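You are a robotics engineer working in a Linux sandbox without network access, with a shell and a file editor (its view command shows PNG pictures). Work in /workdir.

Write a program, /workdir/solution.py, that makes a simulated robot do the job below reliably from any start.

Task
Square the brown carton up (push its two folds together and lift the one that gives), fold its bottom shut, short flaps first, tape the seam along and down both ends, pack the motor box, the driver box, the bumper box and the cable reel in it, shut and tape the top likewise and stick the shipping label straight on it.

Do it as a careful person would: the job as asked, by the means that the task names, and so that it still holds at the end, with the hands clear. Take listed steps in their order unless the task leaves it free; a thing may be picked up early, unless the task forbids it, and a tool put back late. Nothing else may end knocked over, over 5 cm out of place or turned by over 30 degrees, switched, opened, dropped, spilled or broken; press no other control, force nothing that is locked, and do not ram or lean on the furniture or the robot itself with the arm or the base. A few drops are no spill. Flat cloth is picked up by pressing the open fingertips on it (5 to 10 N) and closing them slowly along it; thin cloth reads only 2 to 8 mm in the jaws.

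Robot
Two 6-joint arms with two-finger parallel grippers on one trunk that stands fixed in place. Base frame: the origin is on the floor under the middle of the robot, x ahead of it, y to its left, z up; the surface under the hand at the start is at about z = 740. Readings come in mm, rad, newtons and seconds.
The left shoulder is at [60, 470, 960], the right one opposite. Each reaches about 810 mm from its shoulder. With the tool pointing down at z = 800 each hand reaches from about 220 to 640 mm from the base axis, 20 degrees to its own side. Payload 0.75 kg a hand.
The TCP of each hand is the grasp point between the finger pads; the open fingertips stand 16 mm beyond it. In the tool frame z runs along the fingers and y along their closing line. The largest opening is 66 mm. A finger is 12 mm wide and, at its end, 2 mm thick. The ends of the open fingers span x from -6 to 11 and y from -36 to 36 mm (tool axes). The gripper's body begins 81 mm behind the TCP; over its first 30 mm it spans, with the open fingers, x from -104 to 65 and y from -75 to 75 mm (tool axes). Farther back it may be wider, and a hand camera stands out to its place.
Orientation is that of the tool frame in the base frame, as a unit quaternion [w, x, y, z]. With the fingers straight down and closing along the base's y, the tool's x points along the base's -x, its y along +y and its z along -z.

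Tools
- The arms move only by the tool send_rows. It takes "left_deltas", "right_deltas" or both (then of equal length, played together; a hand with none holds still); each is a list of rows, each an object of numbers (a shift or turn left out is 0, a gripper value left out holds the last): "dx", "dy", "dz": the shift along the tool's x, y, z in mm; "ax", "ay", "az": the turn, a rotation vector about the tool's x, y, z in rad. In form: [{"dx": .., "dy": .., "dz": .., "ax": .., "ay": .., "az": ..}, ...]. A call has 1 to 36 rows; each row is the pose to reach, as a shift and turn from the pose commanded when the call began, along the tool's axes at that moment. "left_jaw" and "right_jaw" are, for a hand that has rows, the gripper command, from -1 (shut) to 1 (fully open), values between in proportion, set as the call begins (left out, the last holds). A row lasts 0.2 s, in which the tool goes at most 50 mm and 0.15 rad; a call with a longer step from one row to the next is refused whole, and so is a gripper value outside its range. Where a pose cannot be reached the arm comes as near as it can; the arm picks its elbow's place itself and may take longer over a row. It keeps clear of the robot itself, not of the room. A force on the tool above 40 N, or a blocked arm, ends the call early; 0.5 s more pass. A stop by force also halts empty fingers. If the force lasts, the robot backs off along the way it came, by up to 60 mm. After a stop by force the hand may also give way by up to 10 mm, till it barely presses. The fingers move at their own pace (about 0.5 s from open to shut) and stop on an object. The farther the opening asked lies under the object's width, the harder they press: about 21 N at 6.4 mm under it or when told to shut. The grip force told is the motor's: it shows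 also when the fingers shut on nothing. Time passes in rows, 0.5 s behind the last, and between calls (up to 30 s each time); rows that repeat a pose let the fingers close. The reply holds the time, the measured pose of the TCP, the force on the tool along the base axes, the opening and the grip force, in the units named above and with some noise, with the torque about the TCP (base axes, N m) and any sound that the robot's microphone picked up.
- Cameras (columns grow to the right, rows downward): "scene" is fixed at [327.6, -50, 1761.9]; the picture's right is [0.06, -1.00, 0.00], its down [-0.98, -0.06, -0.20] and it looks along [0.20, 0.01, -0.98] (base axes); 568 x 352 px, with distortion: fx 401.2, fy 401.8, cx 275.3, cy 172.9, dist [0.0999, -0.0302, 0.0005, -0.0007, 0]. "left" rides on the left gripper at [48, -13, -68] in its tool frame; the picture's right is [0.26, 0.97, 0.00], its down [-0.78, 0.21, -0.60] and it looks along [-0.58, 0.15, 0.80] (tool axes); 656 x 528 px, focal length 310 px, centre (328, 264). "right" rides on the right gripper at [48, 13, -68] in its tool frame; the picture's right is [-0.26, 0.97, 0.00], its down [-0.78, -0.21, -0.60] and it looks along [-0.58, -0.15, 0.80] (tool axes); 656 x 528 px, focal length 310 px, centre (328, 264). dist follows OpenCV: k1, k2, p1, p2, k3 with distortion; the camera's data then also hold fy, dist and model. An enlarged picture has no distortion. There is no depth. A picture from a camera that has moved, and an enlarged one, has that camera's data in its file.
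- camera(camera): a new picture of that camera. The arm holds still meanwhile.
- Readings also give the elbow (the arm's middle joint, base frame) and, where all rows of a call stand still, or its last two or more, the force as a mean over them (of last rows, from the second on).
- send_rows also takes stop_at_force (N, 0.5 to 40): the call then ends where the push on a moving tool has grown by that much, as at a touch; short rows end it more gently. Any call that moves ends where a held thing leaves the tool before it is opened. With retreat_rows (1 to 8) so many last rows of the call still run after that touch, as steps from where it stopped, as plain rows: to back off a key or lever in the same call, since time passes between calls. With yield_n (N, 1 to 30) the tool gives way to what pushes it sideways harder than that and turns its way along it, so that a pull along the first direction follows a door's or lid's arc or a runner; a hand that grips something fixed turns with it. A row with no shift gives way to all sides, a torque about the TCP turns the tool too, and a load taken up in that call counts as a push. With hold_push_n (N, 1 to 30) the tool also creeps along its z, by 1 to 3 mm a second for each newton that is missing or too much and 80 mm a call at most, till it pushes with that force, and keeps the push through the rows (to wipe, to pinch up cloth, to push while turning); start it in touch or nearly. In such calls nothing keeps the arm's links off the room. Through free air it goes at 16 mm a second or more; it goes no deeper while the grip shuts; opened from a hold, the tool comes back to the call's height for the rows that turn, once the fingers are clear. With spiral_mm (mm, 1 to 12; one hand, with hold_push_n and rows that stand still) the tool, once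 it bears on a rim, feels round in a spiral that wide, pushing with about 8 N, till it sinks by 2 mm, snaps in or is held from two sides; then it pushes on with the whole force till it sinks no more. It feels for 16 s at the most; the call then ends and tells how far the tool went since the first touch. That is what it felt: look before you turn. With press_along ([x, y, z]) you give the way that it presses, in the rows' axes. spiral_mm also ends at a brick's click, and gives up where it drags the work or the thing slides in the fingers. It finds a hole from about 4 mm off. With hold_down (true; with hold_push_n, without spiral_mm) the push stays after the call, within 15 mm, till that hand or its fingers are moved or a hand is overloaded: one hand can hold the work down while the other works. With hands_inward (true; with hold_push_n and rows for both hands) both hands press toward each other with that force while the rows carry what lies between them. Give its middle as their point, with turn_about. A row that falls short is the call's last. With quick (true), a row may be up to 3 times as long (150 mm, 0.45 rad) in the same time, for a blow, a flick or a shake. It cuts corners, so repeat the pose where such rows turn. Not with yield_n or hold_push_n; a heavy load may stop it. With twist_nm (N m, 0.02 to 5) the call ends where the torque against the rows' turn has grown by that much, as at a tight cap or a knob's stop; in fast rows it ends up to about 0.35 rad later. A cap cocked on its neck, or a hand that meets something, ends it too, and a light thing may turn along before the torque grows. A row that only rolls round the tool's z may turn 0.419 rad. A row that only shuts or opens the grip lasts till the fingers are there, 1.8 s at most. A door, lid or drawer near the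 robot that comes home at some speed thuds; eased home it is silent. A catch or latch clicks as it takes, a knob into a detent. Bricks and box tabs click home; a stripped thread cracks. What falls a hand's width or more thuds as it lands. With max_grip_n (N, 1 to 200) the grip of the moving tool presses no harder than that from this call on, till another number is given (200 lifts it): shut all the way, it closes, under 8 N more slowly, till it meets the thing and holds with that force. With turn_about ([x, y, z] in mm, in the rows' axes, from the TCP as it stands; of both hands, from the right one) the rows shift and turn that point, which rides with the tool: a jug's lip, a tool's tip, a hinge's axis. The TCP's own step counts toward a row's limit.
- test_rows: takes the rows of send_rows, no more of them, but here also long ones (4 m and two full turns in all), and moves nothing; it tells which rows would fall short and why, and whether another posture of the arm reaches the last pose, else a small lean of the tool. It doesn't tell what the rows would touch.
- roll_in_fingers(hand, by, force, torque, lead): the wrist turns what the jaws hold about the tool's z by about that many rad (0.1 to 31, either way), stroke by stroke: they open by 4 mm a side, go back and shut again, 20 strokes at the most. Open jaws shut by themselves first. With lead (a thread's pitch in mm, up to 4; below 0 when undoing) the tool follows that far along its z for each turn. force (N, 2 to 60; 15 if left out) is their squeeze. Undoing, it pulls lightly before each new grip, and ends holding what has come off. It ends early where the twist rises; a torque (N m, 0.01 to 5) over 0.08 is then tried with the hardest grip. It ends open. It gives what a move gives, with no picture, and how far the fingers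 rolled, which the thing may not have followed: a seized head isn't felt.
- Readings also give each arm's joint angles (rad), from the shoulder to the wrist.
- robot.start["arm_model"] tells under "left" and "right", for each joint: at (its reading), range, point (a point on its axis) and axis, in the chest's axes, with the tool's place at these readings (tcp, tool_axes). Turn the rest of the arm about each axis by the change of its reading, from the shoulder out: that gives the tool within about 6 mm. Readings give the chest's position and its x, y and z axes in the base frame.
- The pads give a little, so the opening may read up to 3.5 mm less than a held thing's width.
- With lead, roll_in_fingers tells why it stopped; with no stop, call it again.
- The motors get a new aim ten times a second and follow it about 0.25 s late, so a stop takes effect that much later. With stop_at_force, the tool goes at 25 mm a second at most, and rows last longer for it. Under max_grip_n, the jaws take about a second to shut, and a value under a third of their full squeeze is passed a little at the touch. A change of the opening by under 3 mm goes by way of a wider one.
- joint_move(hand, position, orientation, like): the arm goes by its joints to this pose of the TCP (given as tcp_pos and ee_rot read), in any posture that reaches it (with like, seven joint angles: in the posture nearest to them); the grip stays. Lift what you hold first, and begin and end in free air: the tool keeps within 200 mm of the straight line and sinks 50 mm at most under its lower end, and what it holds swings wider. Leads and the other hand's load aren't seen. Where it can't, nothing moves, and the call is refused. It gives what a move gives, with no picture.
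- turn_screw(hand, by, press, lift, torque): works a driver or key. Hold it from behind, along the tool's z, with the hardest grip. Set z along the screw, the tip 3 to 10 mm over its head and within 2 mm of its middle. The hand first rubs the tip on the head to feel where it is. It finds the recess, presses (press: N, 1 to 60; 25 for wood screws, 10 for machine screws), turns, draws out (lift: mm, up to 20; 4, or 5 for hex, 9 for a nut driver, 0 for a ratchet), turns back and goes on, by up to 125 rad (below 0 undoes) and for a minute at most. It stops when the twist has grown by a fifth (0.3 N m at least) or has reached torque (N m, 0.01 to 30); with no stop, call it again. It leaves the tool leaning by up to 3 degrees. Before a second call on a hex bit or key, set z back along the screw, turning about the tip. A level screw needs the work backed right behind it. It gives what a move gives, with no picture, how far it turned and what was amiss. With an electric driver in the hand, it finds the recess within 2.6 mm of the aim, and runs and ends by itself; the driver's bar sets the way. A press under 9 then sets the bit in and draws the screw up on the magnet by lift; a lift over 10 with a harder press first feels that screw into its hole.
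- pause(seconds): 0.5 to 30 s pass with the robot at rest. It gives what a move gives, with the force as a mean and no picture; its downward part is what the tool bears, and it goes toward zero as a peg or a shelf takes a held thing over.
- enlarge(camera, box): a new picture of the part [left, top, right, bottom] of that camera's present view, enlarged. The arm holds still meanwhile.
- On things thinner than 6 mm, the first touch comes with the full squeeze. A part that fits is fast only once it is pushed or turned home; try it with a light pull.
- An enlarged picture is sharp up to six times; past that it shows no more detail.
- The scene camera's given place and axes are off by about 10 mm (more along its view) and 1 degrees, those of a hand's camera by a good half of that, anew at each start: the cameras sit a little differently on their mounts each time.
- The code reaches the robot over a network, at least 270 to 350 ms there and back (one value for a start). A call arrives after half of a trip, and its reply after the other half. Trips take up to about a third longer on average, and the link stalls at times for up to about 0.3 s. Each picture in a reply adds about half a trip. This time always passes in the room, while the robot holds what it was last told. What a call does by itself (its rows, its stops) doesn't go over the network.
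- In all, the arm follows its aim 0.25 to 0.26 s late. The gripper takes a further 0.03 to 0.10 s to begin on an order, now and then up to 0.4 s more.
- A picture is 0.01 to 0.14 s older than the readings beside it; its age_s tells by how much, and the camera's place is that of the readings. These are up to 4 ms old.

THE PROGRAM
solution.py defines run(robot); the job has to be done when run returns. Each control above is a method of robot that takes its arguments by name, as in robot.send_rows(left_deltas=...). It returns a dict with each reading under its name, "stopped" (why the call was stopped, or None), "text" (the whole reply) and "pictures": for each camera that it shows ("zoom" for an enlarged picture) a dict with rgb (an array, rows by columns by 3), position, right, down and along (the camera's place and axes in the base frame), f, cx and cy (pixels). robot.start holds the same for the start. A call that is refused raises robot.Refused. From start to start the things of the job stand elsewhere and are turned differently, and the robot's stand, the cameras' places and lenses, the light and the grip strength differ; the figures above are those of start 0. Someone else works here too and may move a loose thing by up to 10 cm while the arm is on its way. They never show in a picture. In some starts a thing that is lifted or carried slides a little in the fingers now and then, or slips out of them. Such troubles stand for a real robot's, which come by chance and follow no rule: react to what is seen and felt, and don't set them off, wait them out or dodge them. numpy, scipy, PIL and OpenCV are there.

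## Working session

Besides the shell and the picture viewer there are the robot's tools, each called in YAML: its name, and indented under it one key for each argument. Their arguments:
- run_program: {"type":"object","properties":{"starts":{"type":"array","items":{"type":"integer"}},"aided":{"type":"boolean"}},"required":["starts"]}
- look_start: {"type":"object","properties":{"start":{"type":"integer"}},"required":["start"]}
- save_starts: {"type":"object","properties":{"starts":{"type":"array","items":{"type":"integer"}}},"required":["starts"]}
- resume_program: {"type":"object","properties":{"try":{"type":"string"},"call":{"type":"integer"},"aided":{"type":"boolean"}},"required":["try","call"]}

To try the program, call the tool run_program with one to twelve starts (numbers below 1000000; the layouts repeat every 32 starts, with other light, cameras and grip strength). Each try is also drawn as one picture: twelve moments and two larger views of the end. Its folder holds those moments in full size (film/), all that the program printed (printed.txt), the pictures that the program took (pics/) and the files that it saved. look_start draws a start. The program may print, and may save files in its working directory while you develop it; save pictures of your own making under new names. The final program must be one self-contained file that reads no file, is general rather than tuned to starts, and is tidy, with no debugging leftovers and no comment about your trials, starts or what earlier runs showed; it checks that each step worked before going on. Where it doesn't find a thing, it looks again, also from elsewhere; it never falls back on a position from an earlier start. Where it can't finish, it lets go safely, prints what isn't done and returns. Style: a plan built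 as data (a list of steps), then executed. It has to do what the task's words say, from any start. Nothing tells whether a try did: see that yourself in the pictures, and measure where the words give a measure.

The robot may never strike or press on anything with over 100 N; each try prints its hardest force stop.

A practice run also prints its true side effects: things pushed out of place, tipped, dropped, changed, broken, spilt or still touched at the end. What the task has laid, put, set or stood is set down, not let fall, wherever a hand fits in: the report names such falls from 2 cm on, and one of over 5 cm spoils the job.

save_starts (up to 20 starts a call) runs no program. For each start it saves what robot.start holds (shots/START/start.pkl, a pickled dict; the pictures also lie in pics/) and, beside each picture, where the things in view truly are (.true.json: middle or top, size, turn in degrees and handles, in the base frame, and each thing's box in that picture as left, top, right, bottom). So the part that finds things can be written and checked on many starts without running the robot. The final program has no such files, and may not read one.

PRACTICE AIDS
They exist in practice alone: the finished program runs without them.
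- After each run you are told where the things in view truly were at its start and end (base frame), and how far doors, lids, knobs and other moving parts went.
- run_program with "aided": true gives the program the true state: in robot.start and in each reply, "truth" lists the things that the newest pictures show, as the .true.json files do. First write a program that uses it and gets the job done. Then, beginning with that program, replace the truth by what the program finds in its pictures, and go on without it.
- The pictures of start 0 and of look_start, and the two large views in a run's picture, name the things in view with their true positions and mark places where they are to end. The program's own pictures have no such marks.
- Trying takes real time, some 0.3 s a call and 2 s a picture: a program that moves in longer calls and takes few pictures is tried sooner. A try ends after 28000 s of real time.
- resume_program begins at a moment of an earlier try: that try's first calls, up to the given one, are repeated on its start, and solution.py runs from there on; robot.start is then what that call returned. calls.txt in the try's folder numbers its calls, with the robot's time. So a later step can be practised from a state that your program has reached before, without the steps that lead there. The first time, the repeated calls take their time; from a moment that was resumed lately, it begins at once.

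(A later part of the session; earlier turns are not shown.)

```bash
cd /workdir && cat src/d_sight.py src/e_rig.py
```

```text
# ---------------------------------------------------------------- pictures

# Logarithms of red over green, blue over green and brightness, less those of the table.
COLOURS = dict(table=(0, 0, -0.1), shade=(0.035, -0.05, -0.7), brown=(0.12, -0.11, -0.55), white=(-0.08, 0.19, 0.1),
               pink=(0.24, 0.28, -0.3), blue=(-0.55, 0.7, -0.7), red=(0.9, 0.08, -1.1), orange=(0.36, -0.55, -0.6),
               green=(-0.7, 0, -0.7), dark=(-0.1, 0.22, -1.5))


def sample(image, pixels, outside=None):
    """The image's values at a table of pixels."""
    border = dict(borderMode=cv2.BORDER_REPLICATE) if outside is None else dict(borderValue=(outside,) * 3)
    return cv2.remap(np.float32(image), np.float32(np.clip(pixels, -9, 9999)), None, cv2.INTER_LINEAR, **border)


def painted(shape, point_sets):
    """A mask of the convex hulls of these sets of pixels."""
    mask = np.zeros(shape, np.uint8)
    for points in point_sets:
        cv2.fillConvexPoly(mask, cv2.convexHull(np.int32(np.clip(points, -3e4, 3e4) * 8)), 1, shift=3)
    return mask


def grown(mask, pixels):
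    return cv2.dilate(np.uint8(mask), np.ones((2 * pixels + 1,) * 2, np.uint8))


class View:
    """A picture, the lens and place of the camera that took it, and how the arms stood."""

    def __init__(self, camera, picture, q, widths):
        self.camera, self.q, self.widths = camera, q, widths
        self.place = self.told = pose(picture['position'], frame(vec(*picture['along']), x=vec(*picture['right'])))
        self.focal = vec(picture['f'], picture.get('fy') or picture['f'])
        self.centre = vec(picture['cx'], picture['cy']) - 0.5
        self.dist = None if picture.get('dist') is None else vec(*picture['dist'])
        red, green, blue = cv2.split(np.log(cv2.GaussianBlur(np.float32(picture['rgb']), (0, 0), 0.8) + 4))
        self.tones, self.shape = np.dstack([red - green, blue - green, green]), green.shape
        self.shades = np.sqrt(cv2.GaussianBlur(np.float32(picture['rgb']), (0, 0), 0.7) / 128)
        self.colours = self.dim = self.hidden = None

    def distort(self, plain):
        if self.dist is None:
            return plain
        k1, k2, p1, p2, k3 = self.dist
        x, y = plain[..., 0], plain[..., 1]
        r = np.minimum(x * x + y * y, 2)
        gain = 1 + r * (k1 + r * (k2 + r * k3))
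        return np.stack([x * gain + 2 * p1 * x * y + p2 * (r + 2 * x * x),
                         y * gain + 2 * p2 * x * y + p1 * (r + 2 * y * y)], -1)

    def pixels(self, points):
        local = (points - self.place[:3, 3]) @ self.place[:3, :3]
        return self.centre + self.focal * self.distort(local[..., :2] / np.maximum(local[..., 2:], 1.0))

    def shows(self, pixels):
        return np.all((pixels > 3) & (pixels < vec(*self.shape[::-1]) - 4), 1)

    def tones_at(self, points):
        tones = sample(self.tones, self.pixels(points)[None], np.nan)[0]
        return tones[np.isfinite(tones[:, 0])]

    def sort_colours(self, table):
        """Name each pixel's colour. The exposure changes, so the table's brightness is brought up to date."""
        bare = norm(self.tones[..., :2] - table[:2], axis=2) < 0.04
        if bare.mean() > 0.03:
            table[2] = np.percentile(self.tones[bare, 2], 65)
        self.dim = self.tones[..., 2] < table[2] - 0.9
        weighed = np.float32((self.tones - table) * (1, 0.8, 0.15))
        self.colours = np.argmin([np.square(weighed - np.float32(vec(*colour) * (1, 0.8, 0.15))).sum(2)
                                  for colour in COLOURS.values()], 0)

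    def coloured(self, *names):
        return np.isin(self.colours, [list(COLOURS).index(name) for name in names])

    def mask_out(self, parts):
        ahead = [part for part in parts if np.median((part - self.place[:3, 3]) @ self.place[:3, 2]) > 20]
        body = painted(self.shape, map(self.pixels, ahead))
        black = np.uint8(self.coloured('dark') | (self.camera in HANDS) & self.dim & ~self.coloured('red', 'blue')) & grown(body, 30)
        black = cv2.morphologyEx(black, cv2.MORPH_OPEN, np.ones((5, 5), np.uint8)) | 1 - grown(1 - body, 10)
        self.hidden = grown(cv2.morphologyEx(black, cv2.MORPH_CLOSE, np.ones((9, 9), np.uint8)), 3)

    def on_level(self, points, z):
        """Where the lines of sight through these points meet a level plane."""
        eye = self.place[:3, 3]
        return eye + (points - eye) * ((z - eye[2]) / np.minimum(points[..., 2:] - eye[2], -1))


def grid(low, high, step, z):
    x, y = np.meshgrid(np.arange(low[0], high[0], step), np.arange(low[1], high[1], step))
    return np.dstack([x, y, 0 * x + z])


def spot(view, thing, radius, yaws, others=(), table=(-np.inf, np.inf)):
    """Put the thing where, within a radius and turned by one of the yaws, its outline best covers its colours.

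    Returns how well it does, up to 1. What is covered, in shade or beyond the table counts for little.
    """
    z, solids = thing.middle[2], thing.solids()
    size = max(norm(view.on_level(corners(solid), z) - thing.middle, axis=1).max() for solid in solids)
    step = max(1.5, size / 50)
    half, rim = int(1.2 * size / step) + 8, 4
    reach = half + int(radius / step)
    points = grid(thing.middle - reach * step, thing.middle + (reach + 0.5) * step, step, z)
    taken = painted(view.shape, [view.pixels(corners(solid)) for solid in others])
    own = np.where(view.hidden | grown(taken, 2) | view.coloured('shade'), 0.3, view.coloured(*thing.colours))
    own, best = sample(own, view.pixels(points), 0.3), (-1, thing.place)
    ground = view.on_level(points, TABLE)[..., :2]
    own[np.any((ground < table[0]) | (ground > table[1]), 2)] *= 1 if 'red' in thing.colours else 0.3
    for yaw in yaws:
        turn = flat_pose(*thing.middle, yaw) @ pose(-thing.middle)
        inside = painted((2 * half + 1,) * 2, [(view.on_level(corners(solid), z) - thing.middle)[:, :2] / step + half
                                               for solid in moved(turn, solids)])
        around = grown(inside, rim) - inside
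        scores = cv2.matchTemplate(own, np.float32(inside / inside.sum() - around / around.sum()), cv2.TM_CCORR)
        _, score, _, (column, row) = cv2.minMaxLoc(scores)
        if score > best[0]:
            best = score, pose(points[row + half, column + half] - thing.middle) @ turn @ thing.place
    thing.place = best[1]
    return best[0]


def outline(view, solids, others, spacing=7):
    """Points on the edges in view: the solid that each belongs to, its place in it, and the edge's normal in the picture."""
    eye, rows = view.place[:3, 3], []
    for index, solid in enumerate(solids):
        ends, normals, (a, b, one, other) = unit_prism(solid.sides)
        facing = normals @ (within(solid, eye) / solid.half) > 1
        smooth = (solid.sides > 4) & (other < solid.sides)
        shown = np.where(smooth, facing[one] ^ facing[other], facing[one] | facing[other])
        a, b = ends[a[shown]] * solid.half, ends[b[shown]] * solid.half
        first, last = (ray / norm(ray, axis=1, keepdims=True) for ray in (a - within(solid, eye), b - within(solid, eye)))
        run = np.cumsum(np.append(0, norm(first - last, axis=1) * view.focal[0]))
        edge, share = np.divmod(np.interp(np.arange(spacing / 2, run[-1], spacing), run, np.arange(len(run))), 1)
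        a, b = a[np.int32(edge)], b[np.int32(edge)]
        local = a + (b - a) * share[:, None]
        rows.append(np.column_stack([0 * edge + index, local / solid.half, apply(solid.place, local),
                                     apply(solid.place, local + (b - a) / 100)]))
    rows = np.vstack(rows)
    index, points = np.int32(rows[:, 0]), rows[:, 4:7]
    pixels = view.pixels(points)
    along = view.pixels(rows[:, 7:]) - pixels
    keep = view.shows(pixels)
    keep[keep] = view.hidden[tuple(np.int32(pixels[keep].T[::-1]))] == 0
    for number, solid in enumerate([*solids, *others]):
        normals = unit_prism(solid.sides)[1] / (solid.half + 0.3)
        start = within(solid, points) @ normals.T
        slope = normals @ within(solid, eye) - start + 1e-12
        crossing = (1 - start) / slope
        keep &= (index == number) | (np.where(slope < 0, crossing, 0).max(1, initial=0)
                                     > np.where(slope > 0, crossing, 1).min(1, initial=1))
    return index[keep], rows[keep, 1:4], along[keep, ::-1] * (1, -1) / norm(along[keep], axis=1, keepdims=True)


class Edges:
    """The edges that a picture shows within reach of those of a thing: of its colours, or of any kind."""

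    def __init__(self, view, thing, reach, by_colour, others):
        solids = thing.solids()
        self.view, self.thing = view, thing
        self.index, self.local, self.normals = outline(view, solids, others)
        self.pixels = view.pixels(self.points(solids))
        self.offsets = self.weights = np.zeros((0, 2 * reach + 1))
        if not len(self.index):
            return
        steps = np.arange(-reach - 4, reach + 5)
        lines = self.pixels[:, None] + self.normals[:, None] * steps[:, None]
        strip = [lines + self.normals[:, None, ::-1] * (k, -k) for k in (-2.5, -1.2, 0, 1.2, 2.5)]
        if by_colour:
            inside = sample(painted(view.shape, [view.pixels(corners(solid)) for solid in solids]), lines)
            own = cv2.GaussianBlur(np.float32(view.coloured(*thing.colours)), (0, 0), 1.5)
            profile = np.mean([sample(own, line) for line in strip], 0)
            strength = (profile[:, 6:] - profile[:, :-6]) * np.round(inside[:, [reach + 6]] - inside[:, [reach + 2]])
            faint, clear = 0.4, 0.8
        else:
            profile = np.mean([sample(view.shades, line) for line in strip], 0)
            change = profile[:, 4:-2] - profile[:, 2:-4]
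            strength = norm(2.5 * change - 1.5 * change.mean(2, keepdims=True), axis=2)
            faint, clear = 0.025, 0.08
        before, here, after = strength[:, :-2], strength[:, 1:-1], strength[:, 2:]
        peak = (here > before) & (here >= after) & (sample(view.hidden, lines[:, 4:-4], 1) == 0)
        self.offsets = steps[4:-4] + peak * (after - before) / np.maximum(4 * here - 2 * before - 2 * after, 1e-6)
        self.weights = peak * np.clip((here - faint) / (clear - faint), 0, 1)

    def points(self, solids):
        places = np.array([solid.place * [*solid.half, 1] for solid in solids])[self.index]
        return np.einsum('nij,nj->ni', places[:, :3, :3], self.local) + places[:, :3, 3]

    def shifts(self, solids):
        return np.sum((self.view.pixels(self.points(solids)) - self.pixels) * self.normals, 1)


COARSE, FINE = ((14, True), (6, False), (3, False)), ((8, False), (4, False))
NEAR_BY = ((14, False), (6, False), (3, False))


def adjust(sightings, change, spread, rounds, others=(), first=None):
    """Find the numbers, likely to lie within spread, with which change() brings the things' edges onto the pictures'.

    Returns the share of the edge points of each sighting (view, thing) that the picture bears out.
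    """
    things = list(dict.fromkeys(thing for _, thing in sightings))
    axes = np.diag(spread)[np.asarray(spread) > 0]
    value = np.zeros(len(axes)) if first is None else first / spread

    def shifts(trial):
        change(trial @ axes)
        solids = {thing: thing.solids() for thing in things}
        return np.concatenate([edges.shifts(solids[edges.thing]) for edges in found])

    for reach, by_colour in rounds:
        found = [Edges(view, thing, reach, by_colour,
                       [*others, *(solid for other in things if other is not thing for solid in other.solids())])
                 for view, thing in sightings]
        offsets, weights = np.vstack([edges.offsets for edges in found]), np.vstack([edges.weights for edges in found])
        slopes = np.column_stack([shifts(value + 1e-4 * axis) * 1e4 for axis in np.eye(len(axes))])
        step = np.zeros(len(axes))
        for blur in np.geomspace(0.6 * reach, max(0.7, reach / 8), 12):
            pull = weights * np.exp(-0.5 * ((offsets - (slopes @ step)[:, None]) / blur) ** 2)
            total = pull.sum(1) + 1e-9
            weighed = slopes.T * (total / (total + 0.2) / (2 + blur ** 2))
            step = np.linalg.solve(weighed @ slopes + np.eye(len(axes)), weighed @ ((pull * offsets).sum(1) / total) - value)
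        value += step
        misses = np.abs(offsets - shifts(value)[:, None])
    borne = np.any((weights > 0.2) & (misses < 1.3), 1)
    return [part.sum() / max(len(part), 12) for part in np.split(borne, np.cumsum([len(e.index) for e in found])[:-1])]


def refine(thing, views, spread=(10, 10, 0, 0, 0, 0.1), form_spread=0, rounds=COARSE, others=()):
    """Fit a thing's place (shifts in mm, turns in rad) and form to these pictures."""
    place, form = thing.place, thing.form

    def change(numbers):
        thing.place = pose(place[:3, 3]) @ small_pose(numbers[:6]) @ pose(rotation=place[:3, :3])
        thing.form = form + numbers[6:]

    return np.mean(adjust([(view, thing) for view in views], change, [*spread, *(0 * form + form_spread)], rounds, others))


def calibrate(rig, sightings, rounds):
    """Fit the errors of the joints' zeros and of the cameras' places, together with the places of the things seen."""
    places = {thing: thing.place for _, thing in sightings}
    views = list(dict.fromkeys(view for view, _ in sightings))

    def change(numbers):
        rig.set_errors(numbers[:36])
        for (thing, place), (x, y, yaw) in zip(places.items(), numbers[36:].reshape(-1, 3)):
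            thing.place = flat_pose(*(place[:3, 3] + (x, y, 0)), yaw) @ pose(rotation=place[:3, :3])
        for view, play in zip(views, numbers[-6 * len(views):].reshape(-1, 6)):
            view.place = rig.camera_place(view) @ small_pose(play * (view.camera in HANDS))

    arm = [0.015, 0.005, 0.005, 0.04, 0.04, 0.06, 5, 5, 3, 5, 5, 5, 0.01, 0.01, 0.01]
    spread = arm * 2 + [10, 10, 15, 0.017, 0.017, 0.017] + [40, 40, 5] * len(places) + ([0.4] * 3 + [0.002] * 3) * len(views)
    return adjust(sightings, change, spread, rounds, first=np.pad(rig.errors, (0, len(spread) - 36)))


# ---------------------------------------------------------------- the robot

def jaw(width):
    return float(np.clip(2 * width / OPEN - 1, -1, 1))


class Rig:
    """The robot, spoken to in true poses."""

    def __init__(self, robot):
        self.robot, self.reading = robot, robot.start
        self.scene = View('scene', robot.start['pictures']['scene'], None, None)
        self.arms = {name: Arm(name, self.scene.place[:3, 3]) for name in HANDS}
        self.errors, self.scene_error = np.zeros(36), np.eye(4)
        self.table_tones = {}
        for name in HANDS:
            self.adopt(name)

    def call(self, tool, **arguments):
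        reply = getattr(self.robot, tool)(**arguments)
        if 'left_tcp_pos' in reply:
            self.reading = reply
        return reply

    def q(self, hand):
        return np.delete(self.reading[hand + '_joint angles'], 2)

    def where(self, hand):
        return self.arms[hand].true_pose(self.q(hand))

    def lag(self, hand):
        return (self.where(hand) - self.arms[hand].goal)[:3, 3]

    def width(self, hand):
        return self.reading[hand + '_width']

    def lost(self, hand):
        return self.arms[hand].weight > 0 and self.width(hand) < 12

    def adopt(self, hand):
        """Take the place that the arm has got to as its goal."""
        arm = self.arms[hand]
        arm.goal, arm.push = self.where(hand), np.zeros(3)
        arm.q_goal = arm.solve(arm.goal, self.q(hand))
        arm.sent, arm.adrift = arm.command(arm.q_goal, arm.push), True

    def anchor(self, hands):
        """Command their goals outright, so that the next rows start from poses and postures that are known."""
        for arm in map(self.arms.get, hands):
            turn = np.roll(Rotation.from_matrix(arm.sent[:3, :3]).as_quat(), 1)
            try:
                self.call('joint_move', hand=arm.name, position=arm.sent[:3, 3].tolist(), orientation=turn.tolist(),
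                          like=np.insert(arm.q_goal, 2, 0).tolist())
                arm.adrift = False
            except self.robot.Refused:
                if not near(self.where(arm.name), arm.goal, 15, 6):
                    self.adopt(arm.name)
                    raise

    def move(self, speed=160, turn=32, rest=0, push=None, harmless='held thing', **options):
        """Take left= and right= through their poses in step, going on after harmless stops. push gives the forces to end with."""
        paths = {hand: options.pop(hand) for hand in HANDS if hand in options}
        paths = {hand: path if isinstance(path, list) else [path] for hand, path in paths.items()}
        legs = max(map(len, paths.values()))
        paths = {hand: [self.arms[hand].goal] + path + path[-1:] * (legs - len(path)) for hand, path in paths.items()}
        rows = []
        for leg in range(legs):
            size = max(np.max(np.divide(gap(*path[leg:leg + 2]), (speed, turn))) for path in paths.values())
            count = max(1, int(np.ceil(size / 0.2 - 1e-6)))
            rows += [{hand: between(*path[leg:leg + 2], (i + 1) / count) for hand, path in paths.items()}
                     for i in range(count)]
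        forces = {hand: np.linspace(self.arms[hand].push, (push or {}).get(hand, np.zeros(3)), min(len(rows), 4) + 1)[1:]
                  for hand in paths}
        rows += rows[-1:] * rest
        first = 0
        while first < len(rows):
            for hand in paths:
                arm = self.arms[hand]
                origin, deltas = inv(arm.sent), []
                for i in range(first, min(first + 36, len(rows))):
                    arm.goal, arm.push = rows[i][hand], forces[hand][min(i, len(forces[hand]) - 1)]
                    wanted = arm.command(arm.solve(arm.goal, arm.q_goal), arm.push)
                    arm.sent = between(arm.sent, wanted, 1 / max(1, *np.divide(gap(arm.sent, wanted), (49, 8.4))))
                    step = origin @ arm.sent
                    values = [*step[:3, 3], *Rotation.from_matrix(step[:3, :3]).as_rotvec()]
                    deltas.append(dict(zip(('dx', 'dy', 'dz', 'ax', 'ay', 'az'), map(float, values))))
                options[hand + '_deltas'] = deltas
            reply = self.call('send_rows', **options)
            stopped = reply['stopped'] or re.search(r'out of reach\D*\d*|$', reply['text']).group()
            if stopped:
                for hand in paths:
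                    self.adopt(hand)
                expect(re.search(harmless, stopped) and not any(map(self.lost, paths)), f'a move was stopped: {stopped}')
            first += max(1, int(re.search(r'\d+|$', stopped).group() or 36)) if stopped else 36

    def jaws(self, rest=2, **options):
        """Set the openings of left= and right=, in mm."""
        for hand in HANDS:
            if hand in options:
                options[hand + '_jaw'] = jaw(options[hand])
                options[hand] = self.arms[hand].goal
        self.move(rest=rest, push={hand: arm.push for hand, arm in self.arms.items()}, **options)

    def set_errors(self, errors):
        self.errors, self.scene_error = errors, small_pose(errors[30:])
        for arm, own in zip(self.arms.values(), errors[:30].reshape(2, 15)):
            arm.q_error, arm.base_error, arm.mount = own[:6], own[6:9], arm.told_mount @ small_pose(own[9:])
            arm.goal = arm.true_pose(arm.q_goal)

    def camera_place(self, view):
        if view.camera == 'scene':
            return view.told @ self.scene_error
        arm = self.arms[view.camera]
        return arm.true_pose(view.q[view.camera]) @ arm.mount

    def develop(self, view):
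        """Work out where a picture was taken, what colours it shows and what the robot hides in it."""
        view.place = self.camera_place(view)
        if view.camera in self.table_tones:
            view.sort_colours(self.table_tones[view.camera])
            parts = []
            for hand, arm in self.arms.items():
                parts += [apply(arm.true_pose(view.q[hand]), finger) for finger in fingers(view.widths[hand])]
                parts += [corners(solid) for solid in arm.solids(view.q[hand]) if hand != view.camera]
            view.mask_out(parts)
        return view

    def view(self, camera, box=None):
        if box is None:
            picture = self.call('camera', camera=camera)['pictures'][camera]
        else:
            picture = self.call('enlarge', camera=camera, box=[int(v) for v in box])['pictures']['zoom']
        return self.develop(View(camera, picture, {hand: self.q(hand) for hand in HANDS},
                                 {hand: self.width(hand) for hand in HANDS}))

    def close_up(self, points, rim):
        """An enlarged scene picture that shows these points and about rim mm around them."""
        self.scene.place = self.camera_place(self.scene)
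        pixels, whole = self.scene.pixels(points), vec(*self.scene.shape[::-1])
        size = whole * np.clip(np.max((np.ptp(pixels, axis=0) + 0.8 * rim) / whole), 1 / 6, 1)
        corner = np.clip((pixels.min(0) + pixels.max(0) - size) / 2, 0, whole - size)
        return self.view('scene', [*corner, *(corner + size)])
```

```bash
cd /workdir && cat src/f_bench.py src/g_poses.py
```

```text
# ---------------------------------------------------------------- the bench

PLATFORM = block((-200, 185), (-800, 800), (0, 843))  # the robot's own, with the distance that its arms keep from it
TABLE_TOP = block((0, 1200), (-1200, 1200), (0, TABLE))


def brighter_half(tones):
    return np.median(tones[tones[:, 2] > np.percentile(tones[:, 2], 40)], 0)


class Bench:
    """The table and the things on it as last seen, and the robot that looks and moves among them."""

    def __init__(self, rig):
        self.rig, self.arms = rig, rig.arms
        self.carton = Thing('brown carton', 'brown orange', carton_shape, [(lying(2), vec(2, *[0] * 8))], range(-90, 90, 5))
        self.leaflet = Thing('leaflet', 'white brown orange', leaflet_shape, [resting(0, form=[120])], range(-24, 25, 3))
        self.feeder = Thing('label feeder', 'white dark', feeder_shape, [resting(75.5)], range(-60, 61, 6))
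        self.gun = Thing('tape gun', 'red orange', gun_shape, GUN_RESTS, range(-60, 61, 6))
        self.label = Thing('shipping label', 'white dark', label_shape, [resting(0)])
        self.goods = {good.name: good for good in (Thing('bumper box', 'blue', box_shape, box_rests(66, 46, 32)),
                                                   Thing('driver box', 'pink', box_shape, box_rests(72, 48, 22)),
                                                   Thing('motor box', 'white', box_shape, box_rests(52, 48, 38)),
                                                   Thing('cable reel', 'white green', reel_shape, REEL_RESTS, [0]))}
        self.things = []  # those that stand on the table
        self.last_view = None  # the picture that a thing was last sought in
        self.table = None  # its lowest and its highest x and y
        self.spots = {}  # where the carton is to be for each kind of work
        self.homes = {}  # where each thing was taken from
        self.passes = Counter()  # how often the tape gun has gone over either end of the carton

    def solids(self, *left_out):
        left_out += tuple(arm.thing for arm in self.arms.values())
        return [solid for thing in self.things if thing not in left_out for solid in thing.solids()]

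    def under_label(self):
        return block((-61, 0), (-42, 42), (-75, 0), self.feeder.place)

    def footing(self, points):
        """How far these points are inside the table's edges."""
        return min(np.min(points[..., :2] - self.table[0]), np.min(self.table[1] - points[..., :2]))

    def ease(self, hand, targets, width, solids):
        """The least room, in mm, that an arm has at these poses."""
        arm = self.arms[hand]
        margin = min(map(arm.margin, targets))
        return margin if margin < 0 else min(margin, clearance(arm.swept(targets, width), [*solids, self.under_label(), PLATFORM]))

    def route(self, hand, target, solids):
        """A way to the target that rises as far as it must to clear the solids."""
        def upright(a, b):  # a straight line does, unless it would whirl the wrist round
            return arm.sweep(a, b) if a[4] * b[4] < 0 or abs(a[3] - b[3]) > 0.6 else []

        arm, ways = self.arms[hand], []
        first, last = arm.q_goal, arm.solve(target)
        for level in range(900, 1300, 35):
            up, over = (np.clip(arm.solve(arm.aloft(end, level), q), Q_MIN + 0.03, Q_MAX - 0.03)
                        for end, q in ((arm.goal, first), (target, last)))
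            poses = arm.sweep(up, over)
            room = clearance(arm.swept(poses, OPEN), solids)
            ways.append((min(room, 25) + level / 200 * (1 if room < 0 else -1), up, poses, over))
            if room > 25:
                break
        _, up, poses, over = max(ways, key=lambda way: way[0])
        return upright(first, up) + poses + upright(over, last) + [target]

    def go(self, **options):
        """Take left= and right= through free air to their poses."""
        hands = [hand for hand in HANDS if hand in options]
        expect(all(self.arms[hand].margin(options[hand]) > -40 for hand in hands), 'the work is out of reach')
        solids = [PLATFORM, TABLE_TOP, *self.solids()]
        solids += [solid for hand, arm in self.arms.items() if hand not in hands for solid in arm.solids(arm.q_goal)]
        options.update({hand: self.route(hand, options[hand], solids) for hand in hands})
        self.rig.anchor(hand for hand in hands if self.arms[hand].adrift)
        self.rig.move(speed=200, turn=35, harmless='held thing|out of reach', **options)
        self.rig.anchor(hand for hand in hands
                        if self.arms[hand].adrift or np.abs(self.rig.q(hand) - self.arms[hand].q_goal).max() > 0.06)

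    def park(self, *hands):
        self.go(**{hand: self.arms[hand].rest for hand in hands or HANDS})

    def find_table(self, view):
        """Its sides are taken near the robot, where the floor is behind them. Returns bare points in its middle."""
        self.rig.table_tones['scene'] = brighter_half(view.tones_at(grid((330, -560), (720, 300), 8, TABLE).reshape(-1, 3)))
        points = grid((150, -950), (1000, 950), 5, TABLE)
        bare = np.uint8(sample(self.rig.develop(view).coloured('table'), view.pixels(points), 0) > 0.5)
        bare = points[cv2.erode(bare, np.ones((11, 11), np.uint8)) > 0]
        front = bare[:, 0].min()
        right, left = zip(*(bare[bare[:, 0] <= front + depth, 1][[0, -1]] for depth in (60, 200)))
        self.table = vec(front - 25, min(right) - 25), vec(front + 650, min(left) + 25)
        return bare[(bare[:, 0] < 600) & (np.abs(bare[:, 1] + 130) < 380)]

    def close_up(self, thing, rim=70):
        return self.rig.close_up(np.vstack([corners(solid) for solid in thing.solids()]), rim)

    def recognise(self, thing, view, radius, yaws, states):
        """Give the thing the likeliest of these states (place, form; the expected one first), fitted to the picture.

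        Tells how sure that is.
        """
        self.last_view, others, fits = view, self.solids(thing), []
        bend = 3 * (np.ptp([form for _, form in states], axis=0) > 0)
        for (rank, (place, form)), sought in itertools.product(enumerate(states), (False, True)):
            thing.place, thing.form = place, form
            higher = [solid for solid in others if corners(solid)[:, 2].max() > thing.middle[2]]
            if sought:
                spot(view, thing, radius, yaws, higher, self.table)
            support = refine(thing, [view], form_spread=bend, rounds=COARSE if sought else NEAR_BY, others=others)
            doubt = (0.04 * (rank > 0) + 0.06 * (not near(thing.place, place, 20, 10))
                     + 0.35 * (spot(view, thing, 0, [0], higher, self.table) < 0.2))
            fits.append((support - doubt, thing.place, thing.form))
        support, thing.place, thing.form = max(fits, key=lambda fit: fit[0])
        return support

    def overlook(self, point, yaw):
        """A picture of a point from above, taken by the nearer hand; it is widest along this yaw."""
        hand = HANDS[int(point[1] < 0)]
        arm = self.arms[hand]
        way = (point - arm.shoulder)[:2]
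        eye = point - 380 * lean(heading(way), np.interp(norm(way), (300, 760), (0, 46)))
        spin = heading(way) + wrap(yaw + 90 - heading(way), 180)
        self.go(**{hand: arm.looking(eye, point, spin, 0.48), hand + '_jaw': 1}, rest=1)
        view = self.rig.view(hand)
        self.park(hand)
        return view

    def glances(self, thing):
        """Pictures to seek a thing in, and how far: from the scene camera, then with the arms away, then from the hands."""
        last = thing.middle
        yield self.close_up(thing), 130
        self.park()
        spot(self.rig.view('scene'), thing, 800, thing.yaws, self.solids(thing), self.table)
        yield self.close_up(thing), 800
        for place in (thing.place, *(flat_pose(460, y, TABLE, 0) for y in (280, 40, -200, -400, -600))):
            point = np.clip(place[:3, 3], (300, -640, TABLE), (660, 440, TABLE + 60))
            yield self.overlook(point, heading(place[:, 0])), 300 + norm(point - last)

    def find(self, thing, states=None):
        """Bring a thing's place up to date. What is unexpected in the scene camera is looked at from a hand as well."""
        states = states or thing.states()
        thing.place, thing.form = place, form = states[0]
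        best = 0.35, place, form
        for view, radius in self.glances(thing):
            support = self.recognise(thing, view, radius, range(-180, 180, 6) if thing.astray else thing.yaws, states)
            if support > 0.5 and near(thing.place, place, 30, 12) and np.allclose(thing.form, form, atol=15) and not thing.astray:
                return
            if view.camera in HANDS:
                support = (support + 0.2 * thing.astray) * (gap(view.place, thing.place)[0] < 600)
            else:
                support *= view.shows(view.pixels(cloud(thing.solids()))).mean()
            best = max(best, (support, thing.place, thing.form), key=lambda fit: fit[0])
            thing.place, thing.form = best[1:]
            if best[0] > (0.65 if view.camera in HANDS else 0.9):
                break
        if best[0] < 0.5:
            thing.place, thing.form = place, form
            raise Trouble(f'the {thing.name} is nowhere to be seen')
        thing.astray = False

    def confirm(self, thing, hand):
        """Make sure with the hand's own camera that a thing is where it should be, and see where exactly."""
        view, known = self.rig.view(hand), thing.place
        support = self.recognise(thing, view, 12, [0], thing.states())
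        if support < 0.75:
            support = max(support, self.recognise(thing, view, 150, range(-40, 41, 10), thing.states()))
        if support < 0.3:
            thing.place, thing.astray = known, True
        expect(near(thing.place, known, 20, 15) and not thing.astray, f'the {thing.name} is not where it should be')

    def glimpse(self):
        """The carton's place in a picture taken with the hands at work; as it was known if they hide too much of it."""
        carton, known = self.carton, self.carton.place
        support = self.recognise(carton, self.close_up(carton), 100, [0], [(known, carton.form)])
        seen, carton.place = carton.place, known
        return seen if support > 0.45 else known

    def approach(self, **options):
        """Go to the carton, and make sure that it has not been moved meanwhile."""
        self.go(**options)
        expect(near(self.glimpse(), self.carton.place, 7, 3.5), 'the carton has been moved')

    def check_hold(self, hand):
        """Make sure that the hand still has its thing, and see how that sits in the fingers."""
        arm, view, tool = self.arms[hand], self.rig.view(hand), self.rig.where(hand)
        expect(not self.rig.lost(hand), f'the {arm.thing.name} has slipped out of the fingers')

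        def fit(slide, rounds):
            def change(numbers):
                arm.thing.place = tool @ small_pose(numbers) @ inv(pose(slide) @ arm.grip)

            change(np.zeros(6))
            support, = adjust([(view, arm.thing)], change, (5, 1, 5, 0.02, 0.2, 0.02), rounds)
            return support, inv(arm.thing.place) @ tool

        fits = [fit((x, 0, z), ((12, False), *FINE)) for x in (0, -8, 8, -16) for z in (0, -5, 5)]
        fits += [fit(0 * X, ((25, False), (12, False), *FINE)), fit(0 * X, ((60, True), (30, True), *COARSE))]
        support, grip = max(fits, key=lambda fit: fit[0])
        if support > 0.5:
            arm.grip = grip
        return support


# ---------------------------------------------------------------- where the hands go on the carton

def flat_frame(carton):
    """On the table under the long wall that the carton lies on; its folds are at y = 110 and y = -260."""
    return carton.place @ inv(lying(carton.form[0]))


def top_frame(place):
    """Between the upper hinges of the long walls of a carton in this place; x runs away from the left arm."""
    return flat_pose(*place[:2, 3], place[2, 3] + 48, wrap(heading(place[:, 0]) + 60, 180) - 60)


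def standing(spot, end):
    """The place of a carton that stands on a spot with its top (1) or its bottom (-1) up."""
    return spot @ pose((0, 0, 50 if end > 0 else 124), np.diag([1, end, end]))


def pressing(arm, point):
    """Shut fingers on a point, leaning as far as the arm's reach asks. Only the very ends of the fingers have grip."""
    way = (point - arm.shoulder)[:2]
    return tip(point, attitude(heading(way), np.interp(norm(way), (480, 680), (0, 41)), heading(way)))


def dragging(arms, flat, height):
    return dict(left=pressing(arms['left'], apply(flat, (-60, 70, 11 + height))),
                right=pressing(arms['right'], apply(flat, (0, -190, 12 + height))))


def pinning(x, z):
    """Shut fingers over the lower long flap, which stands out from under the upper layer by 4 mm."""
    return tip((x, 55, z), attitude(0, 45, -90), (4, -1, TIP))


def lifting(y, z):
    """The lower one of the open fingers, as a ramp for the free fold."""
    return tip((-25, y, z), attitude(90, 25), (0, -OPEN / 2, TIP))


def swinging(walls):
    """The lifting finger with the walls at this angle: under the fold at first, later behind the wall."""
    if walls < 65:
        return lifting(-107 - 150 * cos(walls), max(3, 150 * sin(walls) - 6))
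    below = np.interp(walls, (85, 115), (14, 29))
    radius = 150 - (below - 4 - 4 * cos(walls)) / sin(walls)
    return lifting(-110 - radius * cos(walls) - 4 * sin(walls), 8 + 150 * sin(walls) - below)


def pinching(place):
    """On the bottom flap that is uppermost in the lying carton. At first it is bent up a little, for the wrist's sake."""
    bend = np.interp(-place[2, 2], (0, 0.2), (10, 0))
    return place @ pose((0, 77, -102), rot(X, bend)) @ tip(8 * Z, frame((sin(22), 0, cos(22)), y=-Y))


def tipping(start, spot):
    """The carton's places from where it lies or stands, rolling up over its edge, to standing bottom up on a spot."""
    first, yaw = np.degrees(np.arcsin(np.clip(-start[2, 2], -1, 1))), heading(start[:, 0])
    for t in np.linspace(0, 1, 26):
        angle, up = np.interp(t, (0, 0.6), (first, 90)), np.interp(t, (0.2, 0.35, 0.92, 1), (0, 20, 20, 0))
        x, y = between(start, spot, np.interp(t, (0.3 * sin(first), 0.6), (0, 1)))[:2, 3]
        turn = wrap(heading(spot[:, 0]) - yaw) * np.interp(t, (0.3, 0.92), (0, 1))
        yield pose((x, y, TABLE + 79 * cos(angle) + 124 * sin(angle) + up), rot(Z, yaw + turn) @ rot(X, 90 + angle))


def pivoting(axle, out, roll):
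    """A corner of either hand's shut fingers on the end walls, where the axle's x passes through them."""
    return dict(left=axle @ tip(-(114 + out) * X, rot(X, 33) @ attitude(0, 52) @ rot(Z, -16), (-2, 0, TIP)),
                right=axle @ tip((114 + out) * X, rot(X, 40) @ attitude(180, 54) @ rot(Z, -roll), (9, 0, TIP)))


def roofing(end, angle, up=0):
    """The inner one of the open fingers slanting over the edge of a short flap, so that it folds it by pressing down."""
    slant = np.interp(angle, (45, 90), (30, 0))
    face = max(angle, 24 + slant)
    inward, height = 76 * sin(angle) - 22 * sin(face) - 3 * cos(face), 76 * cos(angle) - 22 * cos(face) + 3 * sin(face)
    rotation = rot(X, 16) @ rot(Y, -end * slant) @ attitude(spin=90)
    return tip((end * (112 - inward), 18, height - 4 + up), rotation, (0, end * OPEN / 2, TIP))


def creasing(end, width, z):
    """The fingers astride an end wall and its folded flap."""
    return tip((end * (114 - width / 2), 18, z - 4), rot(X, 16) @ attitude(spin=90))


def folding(top, angle, out=0, up=0):
    """Either hand's shut fingers behind its long flap."""
    y, z = 77 + out - 60 * sin(angle) + 7 * cos(angle), up + 60 * cos(angle) + 4 * sin(angle)
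    return dict(left=top @ tip((-40, y, z), attitude(-10, 38)), right=top @ tip((-40, -y, z), attitude(125, 50, 125)))


SEAM_HOLD = tip((-75, 0, 4), attitude(0, 38))
FLAP_HOLD = tip((-30, 56, 2), attitude(-60, 47, -60))


def gun_grip(droop):
    """The tool's pose in the gun's frame. Once it is lifted, the gun droops in the fingers."""
    return pose((-76 + droop / 16, -26, -2 - max(droop, 0) / 9), attitude(0, 25 + droop, 180))


def taping(x, z, pitch, y=0):
    """The gun's place with its roller at this point; with a pitch of 0 it points straight down."""
    return pose((x, y, z), rot(Y, pitch) @ np.column_stack([-Z, X, -Y])) @ pose(-ROLLER)


LABEL_GRIP = tip((-42, 0, 0), frame(lean(0, 59), y=Z), (3.5, 0, TIP))


def label_spot(carton):
    return top_frame(carton.place) @ pose((0, -28, 2.5))


def laying(spot, angle):
    """The hand with the label, which slopes down from it at about this angle."""
    return spot @ pose((99 - 97 * cos(angle), 0, 97 * sin(angle))) @ LABEL_GRIP


def dabbing(spot, stations):
    """Both open fingertips come down across the label at each of these stations along it."""
    return [spot @ tip((x, 0, z), attitude(180, 35), (-2.5, 0, TIP)) for x in stations for z in (12, 3, -6, -6, 12)]


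def good_grip(good, tilt, depth):
    """The tool's pose in the frame of one of the goods, with the fingertips that far below its top."""
    return tip(good.form[2] / 2 * Z, attitude(0, tilt), (3.5, 0, TIP - depth / cos(tilt)))


def slot(y, z, up=0):
    """A place in the carton between its short flaps, or on the way down to it; x runs toward the nearer long wall."""
    inward, slant = np.interp(up, (90, 140), (0, 20)), np.interp(z + up, (60, 200), (2, 14))
    return pose((0, y - inward * np.sign(y), z + up - 94), rot(Y, -slant) @ rot(Z, 90 * np.sign(y)))


# ---------------------------------------------------------------- where the carton goes on the table

# (hand, pose, width) to reach; points to be free; points to be on the table; further distances to be kept
Needs = namedtuple('Needs', 'poses points feet distances', defaults=[()])
FLAT_POINTS = cloud([block((-124, 124), (-260, 110), (0, 12))])


def listed(*pairs):
    return [(hand, target, 0) for pair in pairs for hand, target in pair.items()]


def needs_to_drag(bench, halfway):
    ends = flat_frame(bench.carton), bench.spots['square']
    ways = [between(halfway, end, t) for end in ends for t in (0.4, 0.8)] + [halfway]
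    return Needs(listed(*(dragging(bench.arms, way, 0) for way in (*ends, halfway))),
                 np.vstack([apply(way, FLAT_POINTS) for way in ways]), apply(halfway, [(-60, 70, 0), (0, -190, 0)]))


def needs_to_square(bench, spot):
    poses = [('left', spot @ pinning(x, z), 0) for x, z in ((-114, 4), (-138, 0))]
    poses += [('right', spot @ target, OPEN) for target in (lifting(-275, 0), swinging(137))]
    poses += [('right', backed(pinching(spot @ lying(90)), back), 33) for back in (0, 50)] + listed(dragging(bench.arms, spot, 0))
    leaning = block((-120, 120), (0, 150), (-4, 0), pose((0, 110, 4), rot(X, 43)))
    return Needs(poses, apply(spot, np.vstack([FLAT_POINTS, cloud([leaning])])),
                 apply(spot, [(-138, 55, 0), (-25, -275, 0), (-60, -110, 0)]))


def needs_to_turn(spot, *axles):
    poses = listed(*(pivoting(spot @ pose((0, y, z)), 15, roll) for y, z, roll in ((0, 84, 55), *axles)))
    solids = [block((-120, 120), (-140, 90), (0, 170), spot)]
    return Needs(poses, cloud(solids), corners(block((-90, 90), (-50, 50), (0, 0), spot)))


def needs_to_shut(bench, spot):
    needs = needs_to_turn(spot, (-24, 87, 72))
    for top in (top_frame(standing(spot, end)) for end in (-1, 1)):
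        guns = [top @ taping(*place) for place in ((136, -50, 14), (124, 24, 5), (-134, -48, -62), (-175, -40, -25))]
        needs.poses.extend([('left', top @ hold, 44) for hold in (SEAM_HOLD, FLAP_HOLD)]
                           + [('right', top @ roofing(end, 0, 20), OPEN) for end in (-1, 1)]
                           + [('right', top @ creasing(end, 60, -33), 60) for end in (-1, 1)]
                           + [('right', gun @ gun_grip(27), 22) for gun in guns]
                           + listed(folding(top, 0, 20), folding(top, 90)))
    needs.poses.append(('right', backed(pinching(standing(spot, -1)), 40), 33))
    at_feeder = bench.arms['left'].swept([bench.feeder.place @ pose(-32 * X) @ LABEL_GRIP], 23)
    return needs._replace(points=np.vstack([needs.points, *(cloud(moved(gun, gun_shape())) for gun in guns)]),
                          distances=[clearance(at_feeder, [block((-114, 114), (-79, 79), (0, 100), spot)])])


def needs_to_pack(bench, spot):
    needs, top = needs_to_turn(spot, (-67, 150, 15), (24, 86, 15)), top_frame(standing(spot, 1))
    needs.poses.extend(('left', top @ slot(y, 30, up) @ pose(20 * Z, attitude(0, 25)), 56)
                       for y in (-35, 40) for up in (30, 175))
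    return needs


WORK = dict(square=(needs_to_square, (450, -140, -20)), shut=(needs_to_shut, (420, -140, -42)),
            pack=(needs_to_pack, (390, -20, -60)))  # what each kind of work needs, and where the arms do it best


def hand_points(bench, needs):
    return np.vstack([bench.arms[hand].swept([target], width) for hand, target, width in needs.poses])


def margins(bench, needs):
    """The room, in mm, that is left for each of these needs among the things that stay where they are."""
    hands = hand_points(bench, needs)
    points = np.vstack([needs.points, hands])
    return vec(*(clearance(points, thing.solids()) - 8 for thing in (bench.feeder, bench.leaflet, bench.gun)),
               clearance(hands, [PLATFORM]), bench.footing(needs.feet) - 5, *needs.distances,
               *(bench.arms[hand].margin(target) + 8 for hand, target, _ in needs.poses))


def best_spot(bench, needs, start):
    """Shift and turn a spot on the table for as long as that gives the work more room."""
    @lru_cache(None)
    def strain(x, y, turn):
        room = margins(bench, needs(bench, flat_pose(start[0] + x, start[1] + y, TABLE, start[2] + turn / 3)))
        return np.exp(-room / 8).sum() + norm((x, y, turn)) / 300

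    shift = np.zeros(3)
    for step in (24, 12, 6):
        last = None
        while not np.array_equal(shift, last):
            last = shift
            shift = min(last + step * np.array(list(itertools.product((0, -1, 1), repeat=3))), key=lambda s: strain(*s))
    return flat_pose(start[0] + shift[0], start[1] + shift[1], TABLE, start[2] + shift[2] / 3)
```

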